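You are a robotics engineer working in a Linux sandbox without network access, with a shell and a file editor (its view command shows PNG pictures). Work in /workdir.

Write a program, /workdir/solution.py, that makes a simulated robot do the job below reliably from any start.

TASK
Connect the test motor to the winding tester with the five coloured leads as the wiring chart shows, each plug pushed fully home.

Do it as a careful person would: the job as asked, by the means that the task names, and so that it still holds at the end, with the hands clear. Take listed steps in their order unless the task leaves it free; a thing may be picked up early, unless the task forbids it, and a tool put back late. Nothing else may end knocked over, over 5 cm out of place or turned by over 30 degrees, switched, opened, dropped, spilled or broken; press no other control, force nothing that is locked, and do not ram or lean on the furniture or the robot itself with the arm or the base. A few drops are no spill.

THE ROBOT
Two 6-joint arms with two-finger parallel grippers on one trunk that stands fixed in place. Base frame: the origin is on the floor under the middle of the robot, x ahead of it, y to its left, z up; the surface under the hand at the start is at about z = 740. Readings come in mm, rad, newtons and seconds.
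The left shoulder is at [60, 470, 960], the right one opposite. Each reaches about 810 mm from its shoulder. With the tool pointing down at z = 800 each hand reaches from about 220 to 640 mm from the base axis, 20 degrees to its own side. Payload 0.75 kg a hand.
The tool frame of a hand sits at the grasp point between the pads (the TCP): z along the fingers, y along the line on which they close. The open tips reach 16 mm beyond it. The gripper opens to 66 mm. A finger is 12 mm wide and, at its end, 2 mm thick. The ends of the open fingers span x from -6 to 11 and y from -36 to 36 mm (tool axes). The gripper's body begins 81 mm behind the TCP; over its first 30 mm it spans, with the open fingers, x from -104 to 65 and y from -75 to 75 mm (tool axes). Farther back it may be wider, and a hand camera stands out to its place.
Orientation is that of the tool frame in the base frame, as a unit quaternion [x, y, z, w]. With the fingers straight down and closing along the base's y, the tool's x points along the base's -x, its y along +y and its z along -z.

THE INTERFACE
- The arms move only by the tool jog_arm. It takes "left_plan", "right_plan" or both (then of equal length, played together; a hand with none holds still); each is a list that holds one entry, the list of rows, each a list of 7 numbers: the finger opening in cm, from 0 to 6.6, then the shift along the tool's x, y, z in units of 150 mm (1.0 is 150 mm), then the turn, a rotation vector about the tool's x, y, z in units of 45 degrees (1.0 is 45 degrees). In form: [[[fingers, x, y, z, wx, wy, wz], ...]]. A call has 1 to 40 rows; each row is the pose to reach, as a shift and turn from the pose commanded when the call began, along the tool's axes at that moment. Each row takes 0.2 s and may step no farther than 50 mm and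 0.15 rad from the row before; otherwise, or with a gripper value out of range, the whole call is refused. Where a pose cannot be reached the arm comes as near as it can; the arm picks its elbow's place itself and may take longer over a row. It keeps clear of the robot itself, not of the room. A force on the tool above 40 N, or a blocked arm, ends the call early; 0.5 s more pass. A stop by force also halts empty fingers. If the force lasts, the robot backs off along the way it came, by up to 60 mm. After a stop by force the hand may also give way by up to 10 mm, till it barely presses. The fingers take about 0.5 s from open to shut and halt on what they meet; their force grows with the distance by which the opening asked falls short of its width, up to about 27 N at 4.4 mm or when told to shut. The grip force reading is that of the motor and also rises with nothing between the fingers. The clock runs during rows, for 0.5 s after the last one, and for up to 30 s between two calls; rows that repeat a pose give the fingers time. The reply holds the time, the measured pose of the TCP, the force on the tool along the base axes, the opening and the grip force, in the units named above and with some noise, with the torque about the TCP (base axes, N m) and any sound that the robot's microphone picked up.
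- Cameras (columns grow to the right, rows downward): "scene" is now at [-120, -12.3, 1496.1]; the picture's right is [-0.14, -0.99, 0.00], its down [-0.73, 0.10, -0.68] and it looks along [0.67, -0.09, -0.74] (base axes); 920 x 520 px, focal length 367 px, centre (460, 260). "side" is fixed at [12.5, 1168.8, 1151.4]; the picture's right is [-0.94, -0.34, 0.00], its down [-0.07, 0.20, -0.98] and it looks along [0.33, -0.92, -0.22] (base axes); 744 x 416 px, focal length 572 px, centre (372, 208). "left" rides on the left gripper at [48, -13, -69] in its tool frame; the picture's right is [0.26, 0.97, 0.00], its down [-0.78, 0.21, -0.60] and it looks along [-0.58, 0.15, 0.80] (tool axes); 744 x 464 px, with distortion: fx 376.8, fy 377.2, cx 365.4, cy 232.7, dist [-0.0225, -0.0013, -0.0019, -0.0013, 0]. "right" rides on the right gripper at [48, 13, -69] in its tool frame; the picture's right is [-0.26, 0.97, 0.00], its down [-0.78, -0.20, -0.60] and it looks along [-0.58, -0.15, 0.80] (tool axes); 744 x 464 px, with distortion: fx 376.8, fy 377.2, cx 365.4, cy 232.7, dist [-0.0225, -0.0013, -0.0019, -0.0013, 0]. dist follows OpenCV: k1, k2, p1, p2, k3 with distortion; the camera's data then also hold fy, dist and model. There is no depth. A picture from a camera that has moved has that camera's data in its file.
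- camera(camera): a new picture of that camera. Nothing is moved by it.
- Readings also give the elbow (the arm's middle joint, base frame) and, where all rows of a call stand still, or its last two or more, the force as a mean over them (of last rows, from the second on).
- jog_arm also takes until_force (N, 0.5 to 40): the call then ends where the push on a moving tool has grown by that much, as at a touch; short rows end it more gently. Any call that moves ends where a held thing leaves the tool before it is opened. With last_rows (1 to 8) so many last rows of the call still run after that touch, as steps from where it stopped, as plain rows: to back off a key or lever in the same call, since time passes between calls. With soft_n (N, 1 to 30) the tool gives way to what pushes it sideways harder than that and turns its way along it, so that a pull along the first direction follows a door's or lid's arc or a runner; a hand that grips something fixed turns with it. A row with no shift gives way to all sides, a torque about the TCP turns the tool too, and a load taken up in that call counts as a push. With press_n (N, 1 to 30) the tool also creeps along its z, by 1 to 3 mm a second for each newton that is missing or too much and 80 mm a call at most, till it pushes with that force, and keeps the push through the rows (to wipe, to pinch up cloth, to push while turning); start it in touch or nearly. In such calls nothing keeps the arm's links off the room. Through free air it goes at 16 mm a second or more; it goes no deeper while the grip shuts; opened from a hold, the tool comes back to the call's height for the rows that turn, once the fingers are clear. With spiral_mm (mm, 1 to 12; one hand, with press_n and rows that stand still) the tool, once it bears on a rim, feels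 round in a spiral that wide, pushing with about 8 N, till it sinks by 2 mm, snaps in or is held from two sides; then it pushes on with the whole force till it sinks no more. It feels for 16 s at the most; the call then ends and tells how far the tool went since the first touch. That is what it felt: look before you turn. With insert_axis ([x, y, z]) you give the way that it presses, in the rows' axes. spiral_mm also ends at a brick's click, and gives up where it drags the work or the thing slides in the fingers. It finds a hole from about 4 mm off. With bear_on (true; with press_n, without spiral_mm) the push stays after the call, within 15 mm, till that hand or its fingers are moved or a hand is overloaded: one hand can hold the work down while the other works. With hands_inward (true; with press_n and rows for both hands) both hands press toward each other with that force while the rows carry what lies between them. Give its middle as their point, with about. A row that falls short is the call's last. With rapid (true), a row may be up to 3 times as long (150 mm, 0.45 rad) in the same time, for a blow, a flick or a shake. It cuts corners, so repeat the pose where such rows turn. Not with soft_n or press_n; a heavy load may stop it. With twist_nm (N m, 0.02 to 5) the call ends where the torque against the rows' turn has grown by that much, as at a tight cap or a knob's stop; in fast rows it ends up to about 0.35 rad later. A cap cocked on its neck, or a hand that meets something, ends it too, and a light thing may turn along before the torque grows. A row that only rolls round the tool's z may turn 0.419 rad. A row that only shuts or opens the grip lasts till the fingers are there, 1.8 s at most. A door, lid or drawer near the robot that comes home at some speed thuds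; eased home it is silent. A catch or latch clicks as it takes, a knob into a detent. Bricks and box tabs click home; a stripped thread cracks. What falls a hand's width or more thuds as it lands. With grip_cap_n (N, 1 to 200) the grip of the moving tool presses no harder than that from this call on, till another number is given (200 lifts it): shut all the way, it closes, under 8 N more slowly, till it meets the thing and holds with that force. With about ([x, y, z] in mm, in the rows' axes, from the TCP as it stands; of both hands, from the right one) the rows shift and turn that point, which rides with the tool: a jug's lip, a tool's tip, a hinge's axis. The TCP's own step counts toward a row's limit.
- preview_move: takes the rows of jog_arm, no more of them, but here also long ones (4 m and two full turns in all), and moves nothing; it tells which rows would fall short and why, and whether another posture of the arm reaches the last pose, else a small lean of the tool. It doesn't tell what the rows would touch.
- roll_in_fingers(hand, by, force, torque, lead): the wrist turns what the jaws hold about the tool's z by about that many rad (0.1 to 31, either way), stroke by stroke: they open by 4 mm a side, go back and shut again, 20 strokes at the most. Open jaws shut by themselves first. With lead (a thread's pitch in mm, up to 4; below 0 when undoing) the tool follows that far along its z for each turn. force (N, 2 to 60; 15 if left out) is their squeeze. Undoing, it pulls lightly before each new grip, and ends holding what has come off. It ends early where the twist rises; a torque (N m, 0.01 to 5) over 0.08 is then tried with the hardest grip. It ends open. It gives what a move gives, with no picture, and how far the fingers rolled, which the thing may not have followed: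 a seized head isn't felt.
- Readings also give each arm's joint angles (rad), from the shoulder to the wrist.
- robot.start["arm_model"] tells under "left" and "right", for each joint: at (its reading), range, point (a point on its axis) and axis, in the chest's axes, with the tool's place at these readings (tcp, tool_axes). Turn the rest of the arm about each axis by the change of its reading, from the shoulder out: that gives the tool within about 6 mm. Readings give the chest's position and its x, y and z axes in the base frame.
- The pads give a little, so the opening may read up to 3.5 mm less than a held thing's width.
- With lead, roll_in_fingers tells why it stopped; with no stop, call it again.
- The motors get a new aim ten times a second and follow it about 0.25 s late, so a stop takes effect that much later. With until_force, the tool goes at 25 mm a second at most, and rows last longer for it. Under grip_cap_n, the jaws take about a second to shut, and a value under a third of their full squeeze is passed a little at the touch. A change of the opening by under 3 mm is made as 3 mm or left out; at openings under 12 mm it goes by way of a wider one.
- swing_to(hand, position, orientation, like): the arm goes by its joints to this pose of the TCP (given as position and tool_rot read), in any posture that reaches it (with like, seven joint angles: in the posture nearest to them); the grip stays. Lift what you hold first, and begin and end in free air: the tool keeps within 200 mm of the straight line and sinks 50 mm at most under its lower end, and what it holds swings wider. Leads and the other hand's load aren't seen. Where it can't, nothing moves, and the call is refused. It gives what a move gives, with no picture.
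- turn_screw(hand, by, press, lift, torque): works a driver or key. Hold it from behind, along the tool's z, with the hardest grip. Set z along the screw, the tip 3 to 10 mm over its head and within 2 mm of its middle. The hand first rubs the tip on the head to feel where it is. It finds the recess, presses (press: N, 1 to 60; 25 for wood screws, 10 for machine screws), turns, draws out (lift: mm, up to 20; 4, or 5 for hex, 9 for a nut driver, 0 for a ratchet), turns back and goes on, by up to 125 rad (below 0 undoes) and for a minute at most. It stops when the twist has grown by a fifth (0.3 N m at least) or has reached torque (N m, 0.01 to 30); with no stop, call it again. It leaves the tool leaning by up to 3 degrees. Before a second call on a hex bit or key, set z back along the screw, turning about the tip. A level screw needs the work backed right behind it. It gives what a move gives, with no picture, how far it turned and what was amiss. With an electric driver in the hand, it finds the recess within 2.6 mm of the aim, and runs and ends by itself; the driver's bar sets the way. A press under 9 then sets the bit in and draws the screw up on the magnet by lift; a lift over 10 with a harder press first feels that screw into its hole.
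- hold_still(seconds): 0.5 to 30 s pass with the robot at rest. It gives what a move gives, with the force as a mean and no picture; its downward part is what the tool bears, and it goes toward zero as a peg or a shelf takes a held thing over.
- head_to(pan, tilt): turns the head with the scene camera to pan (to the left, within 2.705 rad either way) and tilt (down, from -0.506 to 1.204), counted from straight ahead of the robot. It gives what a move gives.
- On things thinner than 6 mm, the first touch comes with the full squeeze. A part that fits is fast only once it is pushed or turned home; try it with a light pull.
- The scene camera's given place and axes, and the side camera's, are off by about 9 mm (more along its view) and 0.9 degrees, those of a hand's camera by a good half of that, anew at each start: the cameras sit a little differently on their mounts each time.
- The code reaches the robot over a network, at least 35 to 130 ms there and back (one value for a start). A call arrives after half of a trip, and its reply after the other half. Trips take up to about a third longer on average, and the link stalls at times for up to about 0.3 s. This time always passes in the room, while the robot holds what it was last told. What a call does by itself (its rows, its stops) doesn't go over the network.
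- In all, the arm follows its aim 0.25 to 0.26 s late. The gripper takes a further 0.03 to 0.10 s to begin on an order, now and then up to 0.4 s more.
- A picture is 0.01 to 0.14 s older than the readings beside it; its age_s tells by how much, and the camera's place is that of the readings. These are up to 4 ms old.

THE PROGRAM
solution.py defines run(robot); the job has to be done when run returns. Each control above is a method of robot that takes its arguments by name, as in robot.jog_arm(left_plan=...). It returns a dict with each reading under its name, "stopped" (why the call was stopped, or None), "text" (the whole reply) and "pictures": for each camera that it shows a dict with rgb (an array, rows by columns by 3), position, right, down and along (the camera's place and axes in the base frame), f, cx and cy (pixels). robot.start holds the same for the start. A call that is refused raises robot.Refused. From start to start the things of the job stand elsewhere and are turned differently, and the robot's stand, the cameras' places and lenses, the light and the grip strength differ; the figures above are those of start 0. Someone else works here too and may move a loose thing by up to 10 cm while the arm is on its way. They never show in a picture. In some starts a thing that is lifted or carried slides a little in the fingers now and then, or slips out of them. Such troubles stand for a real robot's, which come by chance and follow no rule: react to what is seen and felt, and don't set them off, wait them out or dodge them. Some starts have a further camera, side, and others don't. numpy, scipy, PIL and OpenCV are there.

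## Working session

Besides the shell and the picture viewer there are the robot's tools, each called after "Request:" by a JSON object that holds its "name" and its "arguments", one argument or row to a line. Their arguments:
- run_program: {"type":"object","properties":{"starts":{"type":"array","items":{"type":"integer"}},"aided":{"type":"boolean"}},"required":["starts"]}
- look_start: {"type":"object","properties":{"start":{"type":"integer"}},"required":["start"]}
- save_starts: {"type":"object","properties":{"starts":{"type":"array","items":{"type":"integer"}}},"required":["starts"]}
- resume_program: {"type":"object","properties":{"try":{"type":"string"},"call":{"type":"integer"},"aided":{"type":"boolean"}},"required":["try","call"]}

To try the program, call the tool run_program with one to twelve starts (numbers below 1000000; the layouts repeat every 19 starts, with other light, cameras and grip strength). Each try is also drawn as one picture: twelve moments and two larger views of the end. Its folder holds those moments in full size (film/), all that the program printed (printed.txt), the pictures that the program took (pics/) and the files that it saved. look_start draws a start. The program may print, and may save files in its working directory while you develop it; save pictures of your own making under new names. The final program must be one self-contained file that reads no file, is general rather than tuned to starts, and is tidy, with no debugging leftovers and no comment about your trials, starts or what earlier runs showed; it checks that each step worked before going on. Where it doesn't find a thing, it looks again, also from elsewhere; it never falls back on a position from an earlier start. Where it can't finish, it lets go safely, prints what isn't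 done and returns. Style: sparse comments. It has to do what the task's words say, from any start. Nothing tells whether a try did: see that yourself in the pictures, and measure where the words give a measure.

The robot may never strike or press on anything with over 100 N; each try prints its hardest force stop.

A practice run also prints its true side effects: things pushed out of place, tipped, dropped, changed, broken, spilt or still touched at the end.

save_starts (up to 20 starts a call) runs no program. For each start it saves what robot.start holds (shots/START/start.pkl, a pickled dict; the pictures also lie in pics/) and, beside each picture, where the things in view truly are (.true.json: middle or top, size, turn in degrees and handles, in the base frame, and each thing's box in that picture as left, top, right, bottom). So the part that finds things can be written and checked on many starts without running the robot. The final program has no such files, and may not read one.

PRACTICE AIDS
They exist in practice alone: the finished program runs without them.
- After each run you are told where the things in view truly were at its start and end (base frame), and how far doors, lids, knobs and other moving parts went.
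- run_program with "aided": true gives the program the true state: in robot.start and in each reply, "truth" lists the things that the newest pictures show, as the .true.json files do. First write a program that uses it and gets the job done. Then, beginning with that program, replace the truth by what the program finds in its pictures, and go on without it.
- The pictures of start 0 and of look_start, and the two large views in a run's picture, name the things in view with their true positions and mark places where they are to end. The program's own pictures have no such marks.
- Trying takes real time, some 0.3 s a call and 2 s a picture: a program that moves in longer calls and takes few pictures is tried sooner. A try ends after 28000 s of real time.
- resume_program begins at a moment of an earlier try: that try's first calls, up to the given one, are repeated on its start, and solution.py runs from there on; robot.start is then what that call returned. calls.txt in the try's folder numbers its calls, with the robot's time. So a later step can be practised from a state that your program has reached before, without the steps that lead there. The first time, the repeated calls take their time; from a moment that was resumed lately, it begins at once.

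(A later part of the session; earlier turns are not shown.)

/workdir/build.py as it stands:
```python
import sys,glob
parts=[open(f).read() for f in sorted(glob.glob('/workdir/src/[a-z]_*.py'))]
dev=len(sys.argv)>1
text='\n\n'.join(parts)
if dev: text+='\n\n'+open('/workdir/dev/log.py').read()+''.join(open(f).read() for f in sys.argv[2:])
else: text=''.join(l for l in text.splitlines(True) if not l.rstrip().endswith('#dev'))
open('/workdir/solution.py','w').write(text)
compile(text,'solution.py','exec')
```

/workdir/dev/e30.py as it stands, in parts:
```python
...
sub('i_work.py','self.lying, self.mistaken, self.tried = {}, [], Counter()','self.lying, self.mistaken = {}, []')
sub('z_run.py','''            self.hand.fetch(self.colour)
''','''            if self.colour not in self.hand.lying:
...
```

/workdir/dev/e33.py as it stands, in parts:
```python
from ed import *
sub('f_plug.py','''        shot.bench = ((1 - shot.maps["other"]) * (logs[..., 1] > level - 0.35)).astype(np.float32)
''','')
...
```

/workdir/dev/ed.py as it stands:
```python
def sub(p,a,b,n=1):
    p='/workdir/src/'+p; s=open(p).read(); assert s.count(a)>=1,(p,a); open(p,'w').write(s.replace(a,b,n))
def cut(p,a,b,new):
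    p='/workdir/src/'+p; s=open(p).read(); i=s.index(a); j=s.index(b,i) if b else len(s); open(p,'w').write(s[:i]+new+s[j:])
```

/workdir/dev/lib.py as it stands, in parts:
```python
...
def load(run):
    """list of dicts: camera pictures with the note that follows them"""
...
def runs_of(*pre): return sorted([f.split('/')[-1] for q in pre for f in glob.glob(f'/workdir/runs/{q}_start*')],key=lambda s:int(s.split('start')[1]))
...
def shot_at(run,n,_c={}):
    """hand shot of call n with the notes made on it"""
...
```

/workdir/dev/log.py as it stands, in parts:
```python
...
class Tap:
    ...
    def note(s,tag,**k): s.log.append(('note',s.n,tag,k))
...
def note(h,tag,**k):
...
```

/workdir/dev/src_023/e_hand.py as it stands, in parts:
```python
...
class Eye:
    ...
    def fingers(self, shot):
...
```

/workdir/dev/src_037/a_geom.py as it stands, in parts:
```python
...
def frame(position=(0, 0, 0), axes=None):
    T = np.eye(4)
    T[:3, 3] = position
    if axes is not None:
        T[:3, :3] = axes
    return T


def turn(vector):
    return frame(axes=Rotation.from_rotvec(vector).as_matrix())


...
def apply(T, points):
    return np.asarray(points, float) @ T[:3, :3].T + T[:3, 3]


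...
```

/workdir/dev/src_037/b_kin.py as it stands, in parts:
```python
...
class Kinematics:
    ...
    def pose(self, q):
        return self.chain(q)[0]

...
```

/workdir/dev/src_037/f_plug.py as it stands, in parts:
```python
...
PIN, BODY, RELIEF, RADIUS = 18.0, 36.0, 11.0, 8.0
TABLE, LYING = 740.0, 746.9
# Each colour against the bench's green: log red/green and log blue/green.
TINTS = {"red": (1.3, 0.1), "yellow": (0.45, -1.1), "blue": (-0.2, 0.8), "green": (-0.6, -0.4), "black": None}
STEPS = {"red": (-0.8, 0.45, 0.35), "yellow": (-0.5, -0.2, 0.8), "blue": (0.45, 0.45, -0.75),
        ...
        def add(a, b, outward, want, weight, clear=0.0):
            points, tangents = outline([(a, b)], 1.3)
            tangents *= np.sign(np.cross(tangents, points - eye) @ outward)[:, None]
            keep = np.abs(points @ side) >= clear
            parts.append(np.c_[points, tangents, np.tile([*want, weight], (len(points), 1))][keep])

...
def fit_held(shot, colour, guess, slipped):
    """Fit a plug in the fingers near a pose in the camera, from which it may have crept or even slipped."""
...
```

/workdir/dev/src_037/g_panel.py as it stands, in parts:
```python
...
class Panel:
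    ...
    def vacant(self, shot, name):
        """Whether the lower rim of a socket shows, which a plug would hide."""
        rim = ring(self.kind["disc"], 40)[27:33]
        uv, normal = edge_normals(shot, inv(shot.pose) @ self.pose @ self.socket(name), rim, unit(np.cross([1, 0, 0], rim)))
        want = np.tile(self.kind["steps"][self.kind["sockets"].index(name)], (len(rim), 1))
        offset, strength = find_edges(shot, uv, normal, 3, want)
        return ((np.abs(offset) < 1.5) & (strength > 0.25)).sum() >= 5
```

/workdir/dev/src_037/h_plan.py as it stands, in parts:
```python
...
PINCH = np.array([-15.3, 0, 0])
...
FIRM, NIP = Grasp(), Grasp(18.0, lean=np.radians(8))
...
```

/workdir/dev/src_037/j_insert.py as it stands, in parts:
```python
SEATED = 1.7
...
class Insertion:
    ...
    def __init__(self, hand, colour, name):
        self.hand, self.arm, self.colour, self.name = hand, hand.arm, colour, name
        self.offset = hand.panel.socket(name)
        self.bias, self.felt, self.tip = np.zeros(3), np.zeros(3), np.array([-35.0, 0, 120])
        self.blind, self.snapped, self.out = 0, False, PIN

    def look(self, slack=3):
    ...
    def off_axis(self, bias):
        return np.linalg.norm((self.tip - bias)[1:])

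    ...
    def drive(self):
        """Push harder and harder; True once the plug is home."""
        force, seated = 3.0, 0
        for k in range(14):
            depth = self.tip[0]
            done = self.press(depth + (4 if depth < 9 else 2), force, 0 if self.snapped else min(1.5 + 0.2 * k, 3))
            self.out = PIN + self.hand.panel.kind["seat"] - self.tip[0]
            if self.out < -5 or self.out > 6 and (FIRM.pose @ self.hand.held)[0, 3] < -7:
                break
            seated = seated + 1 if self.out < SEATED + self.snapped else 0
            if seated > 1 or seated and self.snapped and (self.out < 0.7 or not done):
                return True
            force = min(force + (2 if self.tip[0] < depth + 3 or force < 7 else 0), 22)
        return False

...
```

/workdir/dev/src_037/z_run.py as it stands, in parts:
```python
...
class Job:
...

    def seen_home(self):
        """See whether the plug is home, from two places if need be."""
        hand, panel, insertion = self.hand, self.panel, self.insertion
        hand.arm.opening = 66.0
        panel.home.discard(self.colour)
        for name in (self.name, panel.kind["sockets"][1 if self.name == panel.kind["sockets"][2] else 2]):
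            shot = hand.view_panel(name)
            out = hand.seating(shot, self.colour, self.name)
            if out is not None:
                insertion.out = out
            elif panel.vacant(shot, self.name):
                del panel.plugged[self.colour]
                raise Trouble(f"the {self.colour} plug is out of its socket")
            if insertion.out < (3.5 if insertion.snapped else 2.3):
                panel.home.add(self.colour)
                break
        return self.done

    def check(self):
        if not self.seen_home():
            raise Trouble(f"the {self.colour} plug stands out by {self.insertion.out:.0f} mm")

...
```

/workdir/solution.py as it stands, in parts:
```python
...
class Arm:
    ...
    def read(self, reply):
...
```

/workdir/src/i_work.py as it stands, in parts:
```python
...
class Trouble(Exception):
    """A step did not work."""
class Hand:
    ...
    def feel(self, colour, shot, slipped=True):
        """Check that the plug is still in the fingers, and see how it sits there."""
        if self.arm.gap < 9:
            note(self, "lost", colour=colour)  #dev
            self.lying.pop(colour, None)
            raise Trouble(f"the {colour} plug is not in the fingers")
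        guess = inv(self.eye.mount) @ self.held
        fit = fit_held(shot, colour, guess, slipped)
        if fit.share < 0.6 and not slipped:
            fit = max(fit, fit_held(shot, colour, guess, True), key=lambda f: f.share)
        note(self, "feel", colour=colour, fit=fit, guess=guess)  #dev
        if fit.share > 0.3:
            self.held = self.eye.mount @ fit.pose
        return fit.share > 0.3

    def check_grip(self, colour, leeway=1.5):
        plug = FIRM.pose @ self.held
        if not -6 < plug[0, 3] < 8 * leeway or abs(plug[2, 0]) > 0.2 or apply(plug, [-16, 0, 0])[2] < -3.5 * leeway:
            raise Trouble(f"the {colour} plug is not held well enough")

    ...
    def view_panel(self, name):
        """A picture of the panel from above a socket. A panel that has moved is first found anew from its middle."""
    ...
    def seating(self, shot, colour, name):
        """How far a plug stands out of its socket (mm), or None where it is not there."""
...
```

View /workdir/view/a.png

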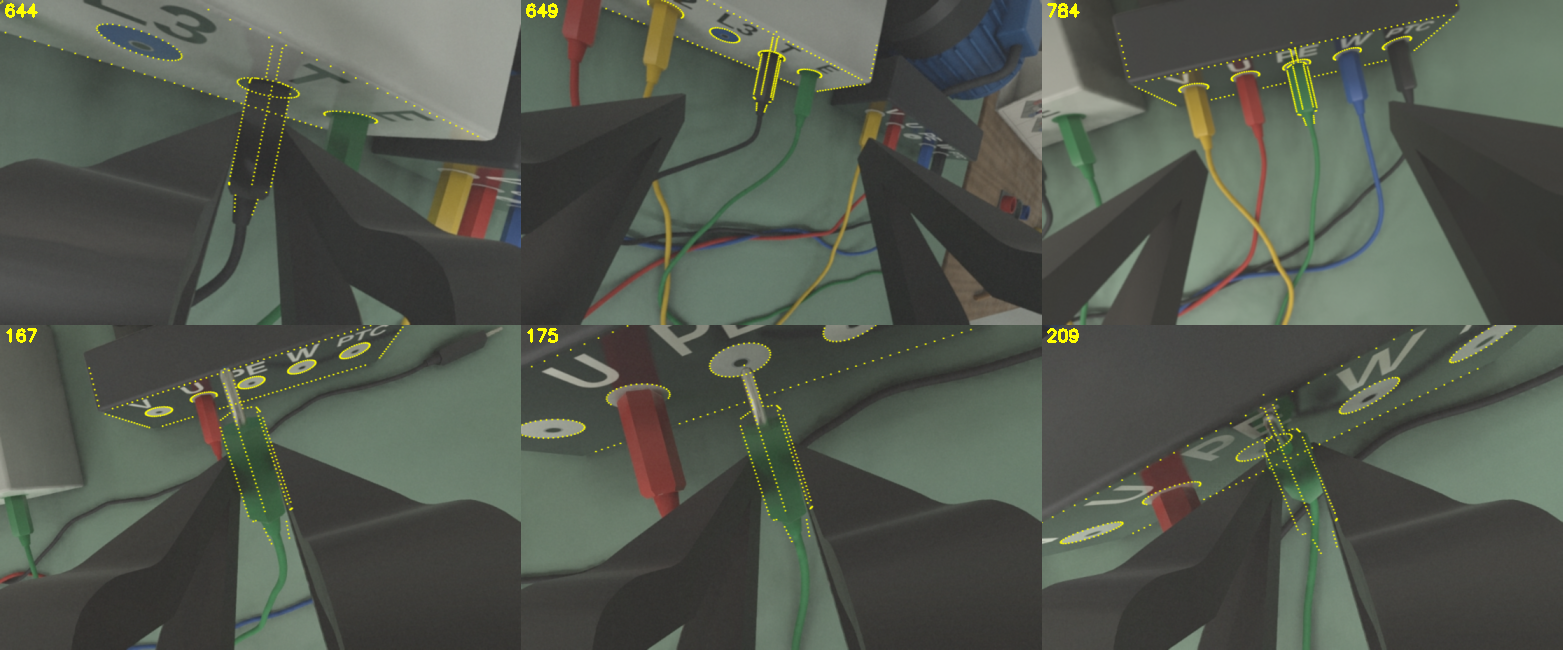

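```bash
cd /workdir/dev; cat > c8.py <<'E'
from lib import *
import time
def wide(shot,colour,guess,mount):
    out=[]
    for p in (-0.9,-0.6,-0.3,0.3,0.6):
        g=guess@frame([-16,0,0])@turn([0,p,0])@frame([16,0,0])
        out.append(fit_held(shot,colour,g,True))
    return out
def desc(f,mount):
    H=FIRM.pose@mount@f.pose
    return '%.2f/%d x%.0f z%.0f p%.0f'%(f.share,f.count,apply(H,[-16,0,0])[0]+16,apply(H,[-16,0,0])[2],np.degrees(np.arcsin(H[2,0])))
for run in runs_of(*sys.argv[1:]):
    st,L=pickle.load(open(f'/workdir/runs/{run}/log.pkl','rb'))
    press={e[1]+1 for e in L if e[0]=='note' and e[2]=='press'}
    k=0
    for e in L:
        if e[0]=='note' and e[2]=='feel' and e[3]['fit']['share']<0.55 and e[1] not in press:
            k+=1
            if k>8: break
            v=e[3]; sh,N=shot_at(run,e[1]); t=time.time()
            F=wide(sh,v['colour'],v['guess'],v['mount'])
            class O: pass
            o=O(); o.__dict__.update(v['fit'])
            print(run,e[1],v['colour'],desc(o,v['mount']),'->',desc(max(F,key=lambda f:f.share),v['mount']),[round(f.share,2) for f in F],'%.1fs'%(time.time()-t),flush=True)
E
python c8.py 037 035 034
```

```text
034_start59 445 red 0.53/47 x2 z0 p2 -> 0.49/50 x1 z3 p-11 [0.22, 0.44, 0.44, 0.49, 0.22] 0.6s
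034_start59 449 red 0.54/49 x2 z-0 p2 -> 0.64/57 x2 z2 p10 [0.15, 0.18, 0.64, 0.55, 0.23] 0.5s
034_start59 457 red 0.54/49 x2 z-1 p2 -> 0.57/48 x2 z1 p-6 [0.23, 0.18, 0.56, 0.57, 0.22] 0.5s
034_start64 155 black 0.51/44 x1 z-5 p25 -> 0.63/57 x2 z-6 p12 [0.16, 0.21, 0.6, 0.63, 0.28] 0.5s
034_start67 75 red 0.41/38 x2 z4 p-3 -> 0.46/56 x3 z2 p7 [0.21, 0.24, 0.46, 0.31, 0.23] 0.5s
035_start68 48 black 0.43/46 x2 z0 p19 -> 0.62/66 x3 z-0 p13 [0.1, 0.25, 0.37, 0.62, 0.42] 0.5s
035_start68 102 black 0.43/46 x7 z-0 p-2 -> 0.51/52 x3 z-1 p-16 [0.16, 0.36, 0.39, 0.51, 0.38] 0.5s
035_start68 519 red 0.48/43 x1 z-1 p-5 -> 0.50/49 x2 z1 p-18 [0.14, 0.27, 0.25, 0.5, 0.39] 0.6s
035_start72 564 black 0.51/44 x4 z-9 p-2 -> 0.58/52 x4 z-11 p-10 [0.15, 0.16, 0.41, 0.58, 0.37] 0.5s
035_start73 190 red 0.55/45 x2 z-1 p3 -> 0.57/51 x2 z0 p-8 [0.08, 0.3, 0.46, 0.57, 0.21] 0.5s
035_start73 586 black 0.39/42 x3 z-5 p-3 -> 0.43/39 x3 z-2 p-18 [0.17, 0.1, 0.42, 0.43, 0.22] 0.5s
035_start73 588 black 0.47/43 x2 z-6 p-2 -> 0.43/38 x3 z-1 p-18 [0.08, 0.21, 0.41, 0.43, 0.23] 0.5s
035_start73 595 black 0.50/52 x3 z-3 p-8 -> 0.61/64 x2 z-1 p2 [0.1, 0.1, 0.61, 0.41, 0.29] 0.5s
035_start73 597 black 0.51/46 x2 z-3 p-10 -> 0.44/39 x3 z-2 p-21 [0.15, 0.37, 0.42, 0.44, 0.21] 0.5s
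035_start73 599 black 0.48/44 x3 z-3 p-10 -> 0.46/41 x3 z-2 p-19 [0.1, 0.18, 0.37, 0.46, 0.14] 0.5s
035_start73 601 black 0.47/49 x3 z-2 p-9 -> 0.43/39 x2 z-1 p-0 [0.03, 0.08, 0.43, 0.39, 0.16] 0.5s
035_start73 605 black 0.40/36 x2 z-2 p-8 -> 0.43/38 x3 z-1 p-19 [0.1, 0.15, 0.32, 0.43, 0.28] 0.5s
037_start79 62 black 0.38/31 x7 z1 p-1 -> 0.52/43 x3 z-2 p46 [0.52, 0.45, 0.4, 0.25, 0.39] 0.5s
037_start79 64 black 0.36/30 x7 z1 p-1 -> 0.30/27 x2 z2 p10 [0.15, 0.23, 0.3, 0.26, 0.23] 0.5s
037_start79 66 black 0.41/31 x2 z2 p-6 -> 0.29/31 x3 z1 p11 [0.14, 0.19, 0.29, 0.26, 0.23] 0.5s
037_start79 68 black 0.39/30 x2 z3 p-5 -> 0.33/27 x2 z1 p4 [0.04, 0.19, 0.33, 0.22, 0.15] 0.5s
037_start79 70 black 0.38/29 x1 z3 p-6 -> 0.31/25 x2 z3 p6 [0.14, 0.23, 0.31, 0.23, 0.15] 0.5s
037_start79 72 black 0.38/31 x2 z3 p-5 -> 0.26/21 x1 z3 p2 [0.07, 0.22, 0.26, 0.24, 0.14] 0.5s
037_start79 126 blue 0.32/29 x3 z-0 p-0 -> 0.64/72 x4 z-1 p-17 [0.38, 0.42, 0.35, 0.64, 0.42] 0.5s
037_start87 408 red 0.47/42 x3 z-3 p-4 -> 0.57/60 x3 z-3 p-16 [0.18, 0.29, 0.52, 0.57, 0.3] 0.5s
037_start87 410 red 0.47/43 x3 z-2 p-2 -> 0.74/80 x3 z-3 p2 [0.12, 0.16, 0.74, 0.73, 0.26] 0.4s
037_start105 167 green 0.48/46 x3 z-1 p-6 -> 0.63/52 x0 z-1 p17 [0.51, 0.59, 0.63, 0.26, 0.41] 0.4s
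037_start105 169 green 0.38/35 x1 z-2 p-6 -> 0.47/39 x1 z-3 p8 [0.11, 0.22, 0.47, 0.3, 0.25] 0.4s
037_start105 171 green 0.33/30 x1 z-1 p-6 -> 0.30/23 x3 z-5 p-33 [0.07, 0.1, 0.28, 0.26, 0.3] 0.5s
037_start105 173 green 0.31/26 x1 z-2 p-3 -> 0.29/22 x3 z-4 p-35 [0.14, 0.08, 0.24, 0.22, 0.29] 0.5s
037_start105 175 green 0.45/43 x4 z-1 p-4 -> 0.18/17 x1 z-2 p-13 [0.09, 0.11, 0.12, 0.18, 0.06] 0.5s
037_start105 177 green 0.43/39 x1 z-2 p-3 -> 0.46/41 x2 z-6 p15 [0.09, 0.16, 0.46, 0.26, 0.3] 0.5s
037_start105 179 green 0.38/34 x0 z-2 p-2 -> 0.35/27 x3 z-4 p-29 [0.11, 0.16, 0.33, 0.32, 0.35] 0.5s
037_start105 181 green 0.38/35 x3 z-3 p-3 -> 0.30/25 x4 z-2 p-17 [0.11, 0.1, 0.29, 0.3, 0.22] 0.5s
037_start110 639 black 0.43/37 x4 z-8 p43 -> 0.56/51 x4 z-9 p36 [0.1, 0.11, 0.55, 0.56, 0.13] 0.5s
037_start110 701 black 0.50/53 x2 z-4 p3 -> 0.57/61 x2 z-3 p-8 [0.14, 0.33, 0.45, 0.57, 0.24] 0.5s
037_start129 984 black 0.46/41 x4 z-1 p0 -> 0.52/46 x3 z-2 p14 [0.08, 0.13, 0.52, 0.51, 0.13] 0.5s
037_start129 986 black 0.47/43 x5 z-1 p2 -> 0.70/59 x4 z0 p7 [0.16, 0.16, 0.7, 0.56, 0.23] 0.5s
037_start129 988 black 0.46/42 x5 z-1 p2 -> 0.57/46 x5 z-2 p-5 [0.13, 0.15, 0.44, 0.57, 0.13] 0.5s
037_start129 990 black 0.48/44 x5 z-1 p2 -> 0.56/45 x4 z-1 p-4 [0.05, 0.16, 0.49, 0.56, 0.31] 0.5s
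037_start129 992 black 0.51/46 x5 z-1 p2 -> 0.58/47 x5 z-2 p-5 [0.04, 0.04, 0.52, 0.58, 0.06] 0.5s
```

```bash
cd /workdir/dev; cat > c9.py <<'E'
from lib import *
rows=pickle.load(open('ins.pkl','rb'))
for q in rows:
    T=np.array(q['tips'])
    if len(T)==0: continue
    D=T[T[:,0]>3]
    if len(D) and np.linalg.norm(D[:,1:],axis=1).max()>3.5 or len(D) and T[:,0].max()>20.8:
        print(q['run'],q['n'],q['name'],q['snap'],' '.join('%.0f:%.1f,%.1f'%tuple(t) for t in D))
E
python c9.py
```

```text
032_start32 241 E 262 4:0.0,0.1 12:-0.1,-0.2 13:-1.7,-4.2 14:-1.2,-3.2 16:-0.9,-2.5 19:0.5,1.4 18:0.5,1.2
032_start48 334 L2 355 3:-0.2,-0.2 10:-1.5,-1.8 12:-0.7,-0.1 14:-0.8,0.1 19:0.7,3.0 18:0.8,4.1
032_start49 840 PTC 863 5:-0.1,-1.8 6:-0.2,-3.7 7:-0.2,-1.7 12:0.2,-0.5 14:0.3,-0.7 18:0.1,-0.1
032_start50 408 L3 452 3:0.1,-4.6 6:-1.1,-5.7 7:-0.6,-3.1 10:-0.5,-2.3 13:-0.5,-1.9 14:-0.5,-1.7 19:-0.1,-0.4
032_start52 71 T 92 3:-0.7,-2.8 4:-0.6,-5.2 10:-0.6,-2.1 14:-0.1,-0.1 13:0.3,1.2 18:0.2,0.9 18:0.2,0.9
032_start52 128 L3 153 6:-0.5,-3.0 11:-0.4,-3.3 12:-0.7,-3.6 13:-1.0,-3.9 14:-0.5,-2.1 17:2.5,-4.0 17:1.9,-4.9
032_start52 401 L1 424 4:-0.5,-2.2 11:-0.5,-2.6 13:-0.9,-3.5 14:-0.5,-4.2 18:-0.2,-3.8 19:-0.6,-3.6
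032_start52 645 W 666 6:0.2,-1.7 10:0.1,-0.6 12:0.6,-2.2 14:0.4,-1.8 21:-0.1,0.0
032_start53 791 PTC 827 5:0.2,-0.3 11:0.1,-0.1 13:0.1,-0.0 21:0.4,-0.4
032_start54 489 T 527 3:-0.1,-0.6 7:-1.5,-2.6 7:-2.5,-4.4 7:-2.6,-4.6 7:-2.6,-4.5 7:-2.3,-4.3 7:-2.5,-4.6 7:-2.3,-4.6 7:-2.3,-4.7 13:-1.2,-2.1 19:-0.3,0.1
032_start54 575 L3 602 4:-0.1,-0.7 6:-0.9,-3.0 7:-0.9,-3.3 7:-1.2,-4.1 7:-0.1,-0.5 14:-0.5,-0.3 19:-0.3,-0.6
034_start56 133 T 156 4:0.2,0.7 11:0.0,0.3 13:0.2,-4.3 14:0.2,-3.0 16:0.5,-1.8 19:-0.3,0.4
034_start56 271 W 304 5:0.3,-2.0 6:0.4,-3.8 6:0.6,-4.4 6:0.7,-4.7 7:0.7,-4.8 7:0.7,-3.9 7:0.7,-3.7 18:0.2,-0.0
034_start57 456 PE 479 4:0.2,-3.9 8:0.3,-3.6 12:0.2,-2.2 14:0.7,-2.3 18:0.1,-0.2
034_start58 581 U 610 4:0.4,-3.3 5:0.2,-3.2 5:0.3,-5.2 6:0.3,-5.8 6:0.4,-6.9 6:0.2,-7.6 5:0.2,-5.1 17:0.1,-2.0
034_start59 232 V 257 6:1.2,-4.1 7:1.0,-3.8 12:0.7,-2.1 13:0.5,-1.7 15:0.4,-1.4 18:0.3,-0.7
034_start59 580 PTC 622 5:0.1,-0.4 7:1.0,-4.4 7:0.8,-5.2 7:0.7,-3.9 13:0.3,-0.9 14:0.5,-1.7 18:0.5,-1.1
034_start63 318 E 345 4:-0.0,-4.0 7:-0.1,-4.4 12:-0.1,-3.1 13:0.0,-2.7 14:-0.1,-2.2 20:-0.4,-1.7
034_start64 442 PE 465 6:0.2,-2.2 11:0.1,-1.7 13:0.0,-1.8 14:0.0,-2.0 22:0.1,0.3
035_start65 534 PTC 565 5:-0.1,-0.1 6:1.1,-4.8 6:0.9,-5.4 6:1.1,-5.7 6:0.9,-5.9 7:0.9,-5.4 9:1.1,-3.8 18:0.2,-0.3
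035_start65 598 V 625 6:1.2,-2.8 7:2.1,-5.5 6:3.5,-6.2 7:3.1,-5.7 12:1.6,-2.5 14:1.7,-2.6 18:1.4,-1.7
035_start70 65 T 94 6:-1.3,-4.2 7:-1.6,-4.8 7:-1.7,-5.7 7:-1.7,-6.0 7:-1.7,-5.4 14:-0.8,-2.2 20:0.9,1.5
035_start70 133 V 158 6:0.5,-0.8 6:2.7,-4.6 6:3.5,-4.3 6:3.6,-4.6 13:1.9,-2.2 14:1.8,-1.9 18:2.0,-2.0
035_start74 64 T 93 4:-1.0,-4.7 6:-1.3,-4.9 7:-1.3,-5.1 12:-0.7,-2.5 14:-0.8,-2.4 19:0.2,0.3
035_start74 127 L3 146 4:-0.2,-0.7 12:0.2,-3.9 13:-0.9,-2.9 14:-0.9,-2.8 19:-0.5,-2.0
037_start76 118 L3 137 4:-0.0,-0.9 11:0.0,-1.1 13:-0.0,-1.6 14:0.1,-4.8 19:0.0,-1.7
037_start79 66 T 0 4:-0.8,-0.7 10:2.4,-2.6 12:2.6,-4.0 14:2.8,-4.4 16:3.2,-4.1 17:1.8,-4.8 23:0.8,-5.9 22:0.8,-6.6
037_start83 62 T 87 4:-0.0,-3.0 7:-0.5,-3.5 13:-0.1,-0.8 14:-0.3,-1.2 20:-0.5,-1.6
037_start88 66 T 118 4:-0.4,-4.4 5:-0.6,-4.8 6:-1.0,-6.0 6:-1.6,-8.3 5:-1.5,-8.3 6:-1.7,-10.0 6:-1.7,-10.0 6:-1.5,-8.9 6:-1.4,-11.5 7:-2.2,-14.6 7:-2.4,-13.4 5:-1.4,-11.5 12:-0.7,-3.7 19:0.4,0.1
037_start88 444 E 475 6:-0.1,-1.3 11:-0.3,-1.0 13:-0.7,-3.5 13:-0.6,-2.4 14:-0.9,-2.6 21:-1.0,-2.4
037_start92 414 E 439 4:-0.7,-0.9 7:-2.2,-2.9 8:-2.7,-3.6 6:-3.3,-3.9 13:-0.9,-1.0 14:-1.5,-1.4 19:-0.6,-0.7
037_start92 491 T 516 5:-0.8,-1.5 6:-2.6,-4.5 6:-2.7,-5.3 6:-3.0,-4.6 6:-3.4,-5.6 6:-2.9,-4.8 14:-0.8,-0.8 19:0.7,1.0
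037_start105 171 PE 0 4:-0.6,-0.9 7:-2.3,-4.8 8:-1.8,-8.2 9:-2.2,-7.5 9:-1.9,-9.6 12:-3.8,-6.6 13:-3.4,-8.7 17:-3.9,-8.8 20:-6.8,-6.1
037_start110 345 U 362 4:0.2,-1.0 11:0.1,-0.3 14:0.9,-2.2 24:-0.0,0.4
037_start110 697 T 716 5:-2.0,3.1 4:-1.1,-6.0 5:-1.0,-6.1 12:-0.5,-2.4 16:-0.5,-2.0 19:-0.2,-1.5
```

```bash
cd /workdir; cat src/h_plan.py | head -60; grep -n "feel(" src/*.py; cat dev/ed.py; cat dev/res.py
```

```text
LEAN = np.radians(32)
PINCH = np.array([-15.3, 0, 0])
TRUNK = (np.eye(4), (-200, -700, 600), (178, 700, 835))
SEED = np.array([0.6, 0.3, 1.3, -0.5, 1.0, -1.8])


def up(height):
    return frame([0, 0, height])


def hull(opening):
    """Points on the outside of a hand, in tool axes: fingers, rail, camera and the block behind."""
    points = []
    for back in np.linspace(0, 97, 15):
        for x in np.linspace(-4.8 - 0.35 * back, min(5 + 0.33 * back, 28), 2 + int(back / 12)):
            points += [(x, side * (opening / 2 + 1.8 + 0.43 * back), 16 - back) for side in (1, -1)]
    for xs, half, zs in (((-40, 28), 75, (-81, -111)), ((30, 65), 35, (-69, -111)), ((-104, -40), 24, (-84, -135))):
        points += [(x, y, z) for x in np.linspace(*xs, 6) for y in np.linspace(-half, half, 1 + half // 6) for z in zs]
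    return np.array(points)


def clearance(points, solids):
    gaps = [np.inf]
    for pose, low, high in solids:
        local = apply(inv(pose), points)
        gaps.append(np.linalg.norm(np.maximum(np.maximum(low - local, local - high), 0), axis=1).min())
    return min(gaps)


def posture(kin, pose):
    """Joints that reach a pose well inside their ranges with the wrist bent the usual way, or None."""
    for spin in (0, 2.0, 4.0):
        q, miss = kin.solve(pose, SEED + [0, 0, 0, 0, 0, spin], 40)
        room = np.minimum(q - kin.limits[:, 0], kin.limits[:, 1] - q)
        if miss < 0.5 and room.min() > 0.06 and q[4] > 0.2 and abs(q[3]) < 2.2:
            return q
    return None


class Grasp:
    """A way to take a lying plug: the tool's pose in the plug's frame, and the opening."""

    def __init__(self, opening=30.0, offset=0.0, lean=LEAN, roll=0.0, yaw=0.0, lift=0.0, back=0.0):
        axes = attitude(yaw, lean, roll)
        lowest = min(axes[2] @ [x, y, 16] for x in (-4.8, 5) for y in (opening / 2 + 1, -opening / 2 - 1))
        depth = (LYING - TABLE - lift + lowest) / axes[2, 2]
        self.pose = frame(PINCH + [-back, offset, 0] - axes[:, 2] * depth, axes)
        self.opening = opening
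        self.points = apply(self.pose, hull(opening))
        self.way = unit(axes @ (axes[2] * [1, 0, 1]))

    def at(self, plug, height=0.0):
        """The tool's pose that far above a plug, which stays between the fingers."""
        return plug @ frame(height * self.way) @ self.pose


FIRM, NIP = Grasp(), Grasp(18.0, lean=np.radians(8))


class Ground:
src/i_work.py:182:        if not self.feel(colour, self.eye.look()) or arm.gap > 15.6:
src/i_work.py:185:    def feel(self, colour, shot, slipped=True):
src/j_insert.py:18:        if not hand.feel(self.colour, shot, slipped=False) and self.tip[0] < -3:
src/j_insert.py:33:        self.hand.feel(self.colour, shot)
src/j_insert.py:167:            hand.feel(self.colour, hand.eye.look())
def sub(p,a,b,n=1):
    p='/workdir/src/'+p; s=open(p).read(); assert s.count(a)>=1,(p,a); open(p,'w').write(s.replace(a,b,n))
def cut(p,a,b,new):
    p='/workdir/src/'+p; s=open(p).read(); i=s.index(a); j=s.index(b,i) if b else len(s); open(p,'w').write(s[:i]+new+s[j:])
"""build a resume probe: python dev/res.py RUN CALL probe.py   (probe defines probe(robot,hands,N))"""
import sys,base64,glob
sys.path.insert(0,'/workdir/dev')
from lib import *
run,call,probe=sys.argv[1],int(sys.argv[2]),sys.argv[3]
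st,L=pickle.load(open(f'/workdir/runs/{run}/log.pkl','rb'))
notes={}
for e in L:
    if e[0]=='note' and e[1]<=call and 'all' in e[3]: notes[e[2]]=e[3]; notes['last']=e[3]; at=e[1]
print('state of call',at)
blob=base64.b64encode(pickle.dumps((st['arm_model'],notes))).decode()
s='\n\n'.join(open(f).read() for f in sorted(glob.glob('/workdir/src/[a-z]_*.py')))+open('/workdir/dev/log.py').read()
s+=f'''import base64
MODEL,NOTES=pickle.loads(base64.b64decode("{blob}"))
def run(robot):
    robot=Tap(robot); robot.start=dict(robot.start); robot.start.update(robot.hold_still(seconds=0.5),arm_model=MODEL)
    panels=[Panel(TESTER),Panel(MOTOR)]
    hands=robot.hands=[Hand(robot,side,panel,panels) for side,panel in zip(("left","right"),panels)]
    for h,S in zip(hands,NOTES['last']['all']):
        A=h.arm; A.aim,A.band,A.opening=S['aim'],S['band'],S['opening']; h.eye.mount,h.eye.share=S['mount'],1; h.panel.known=True
        h.held,h.lying,h.panel.pose,h.panel.plugged=S['held'],S['lying'],S['ppose'],S['home']; h.panel.home=set(S['home'])
    try: probe(robot,hands,NOTES)
    finally: robot.save()
'''+open(probe).read()
open('/workdir/solution.py','w').write(s)
```

```bash
cd /workdir/dev; python - <<'E'
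from ed import *
sub('f_plug.py','TABLE, LYING = 740.0, 746.9\n','TABLE, LYING = 740.0, 746.9\nPINCH = np.array([-15.3, 0, 0])\n')
sub('h_plan.py','PINCH = np.array([-15.3, 0, 0])\n','')
open('/workdir/src/f_plug.py','a').write('''

def fit_tipped(shot, colour, guess):
    """Fit a plug that may have tipped far up or down between the fingers."""
    guesses = (guess @ frame(PINCH) @ turn([0, pitch, 0]) @ frame(-PINCH) for pitch in (-0.9, -0.6, -0.3, 0.3, 0.6))
    return max((fit_held(shot, colour, tipped, True) for tipped in guesses), key=lambda fit: fit.share)
''')
sub('i_work.py','if not self.feel(colour, self.eye.look()) or arm.gap > 15.6:','if self.feel(colour, self.eye.look()) < 0.3 or arm.gap > 15.6:')
sub('i_work.py','''    def feel(self, colour, shot, slipped=True):
        """Check that the plug is still in the fingers, and see how it sits there."""''','''    def feel(self, colour, shot, slipped=True, free=True):
        """Check that the plug is still in the fingers, and see how it sits there; gives how well the picture agrees."""''')
sub('i_work.py','''        note(self, "feel",''','''        if fit.share < 0.5 and free:
            fit = max(fit, fit_tipped(shot, colour, guess), key=lambda f: f.share + 0.1 * (f is fit))
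        note(self, "feel",''')
sub('i_work.py','''        return fit.share > 0.3

    def check_grip''','''        return fit.share

    def check_grip''')
sub('j_insert.py','self.blind, self.snapped, self.out = 0, False, PIN','self.blind, self.doubts, self.snapped, self.out = 0, 0, False, PIN')
sub('j_insert.py','''        if not hand.feel(self.colour, shot, slipped=False) and self.tip[0] < -3:
''','''        free = self.tip[0] < -3
        self.doubts = self.doubts + 1 if hand.feel(self.colour, shot, False, free) < 0.48 else 0
        if self.doubts > 1 and free:
''')
sub('j_insert.py','''            seated = seated + 1 if self.out < SEATED + self.snapped else 0
''','''            seems_home = self.out < SEATED + 1 if self.snapped else abs(self.out) < SEATED and self.off_axis(0) < 3.5
            seated = seated + 1 if seems_home else 0
''')
sub('j_insert.py','hand.feel(self.colour, hand.eye.look())\n            self.drive()','hand.feel(self.colour, hand.eye.look(), free=False)\n            self.drive()')
cut('z_run.py','    def seen_home','    def check','''    def seen_home(self):
        """See whether the plug is home, from two places if need be. One that is hidden counts only if it was heard to snap in."""
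        hand, panel, insertion = self.hand, self.panel, self.insertion
        hand.arm.opening = 66.0
        panel.home.discard(self.colour)
        for last, name in enumerate((self.name, panel.kind["sockets"][1 if self.name == panel.kind["sockets"][2] else 2])):
            shot = hand.view_panel(name)
            out = hand.seating(shot, self.colour, self.name)
            if out is not None:
                insertion.out = out
            elif panel.vacant(shot, self.name):
                del panel.plugged[self.colour]
                raise Trouble(f"the {self.colour} plug is out of its socket")
            if (out is not None or last and insertion.snapped) and insertion.out < (3.5 if insertion.snapped else 2.3):
                panel.home.add(self.colour)
                break
        return self.done

''')
sub('z_run.py','raise Trouble(f"the {self.colour} plug stands out by {self.insertion.out:.0f} mm")','raise Trouble(f"the {self.colour} plug is not seen to be home")')
E
sed -n 20,50p ../src/z_run.py; cat c7.py | grep -n chk | head -3; python - <<'E'
import pickle,numpy as np,glob
n=0
for f in glob.glob('/workdir/runs/03[2-7]_*/notes.txt'):
    for l in open(f):
        w=l.split()
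        if len(w)>4 and w[2]=='check':
            n+=1
            if float(w[4].split('/')[0])<0.38 or float(w[-1])<0.6: print(f.split('/')[-2],l.strip())
print(n)
E
```

```text
        ground = self.hand.inspect(self.colour)[1]
        self.in_way = Counter({ground.cover(): 2}) + Counter({ground.neighbour(): 1.5 * ground.crowded()})
        note(self.hand, "size", way=dict(self.in_way))  #dev

    def harm(self, later):
        """How much it hinders the work to do this job before another one on the same panel."""
        harm = 10 * (self.name in later.needs_free) + 4 * max(0, self.failures // 2 - later.failures // 2)
        if later.colour in self.hand.lying:
            ahead, aside, _ = apply(inv(self.panel.pose @ self.panel.socket(self.name)), middle(self.hand.lying[later.colour]))
            harm += self.in_way[later.colour]
            harm += 1.5 * (ahead > -200 and abs(aside) < 45 or ahead > -130 and abs(aside) < 80) + 3.5 * (ahead > -130 and abs(aside) < 45)
        return harm

    def seen_home(self):
        """See whether the plug is home, from two places if need be. One that is hidden counts only if it was heard to snap in."""
        hand, panel, insertion = self.hand, self.panel, self.insertion
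        hand.arm.opening = 66.0
        panel.home.discard(self.colour)
        for last, name in enumerate((self.name, panel.kind["sockets"][1 if self.name == panel.kind["sockets"][2] else 2])):
            shot = hand.view_panel(name)
            out = hand.seating(shot, self.colour, self.name)
            if out is not None:
                insertion.out = out
            elif panel.vacant(shot, self.name):
                del panel.plugged[self.colour]
                raise Trouble(f"the {self.colour} plug is out of its socket")
            if (out is not None or last and insertion.snapped) and insertion.out < (3.5 if insertion.snapped else 2.3):
                panel.home.add(self.colour)
                break
        return self.done

18:                H=FIRM.pose@v['held']; cur=dict(run=run,n=e[1],col=job['colour'],name=job['name'],feels=list(feels),tries=0,snap=0,why='',F=0,tips=[],chk=[],gap=v['gap'],pf=[]); rows.append(cur)
24:            if t=='check': cur['chk'].append((round(v['fit']['share'],2),round(v['out'],1)))
31:      'chk',np.percentile([q['chk'][0][0] for q in r if q['chk']],[0,1,3,10,50]).round(2))
037_start78 679 r check black 0.34/51 out 0.00 tint 0.94
037_start79 97 l check black 0.36/44 out -0.82 tint 0.78
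037_start79 698 l check black 0.19/23 out -0.28 tint 0.75
037_start105 214 r check green 0.08/12 out 5.00 tint 0.00
035_start73 649 l check black 0.30/45 out 0.08 tint 0.88
032_start48 198 r check green 0.37/55 out 0.01 tint 1.00
037_start129 1031 r check yellow 0.05/8 out 2.85 tint 0.00
034_start59 642 r check black 0.28/41 out 0.20 tint 0.89
1090
```

```bash
cd /workdir; python build.py dev && python -c "import ast;ast.parse(open('solution.py').read())"
```

```text
(no output)
```

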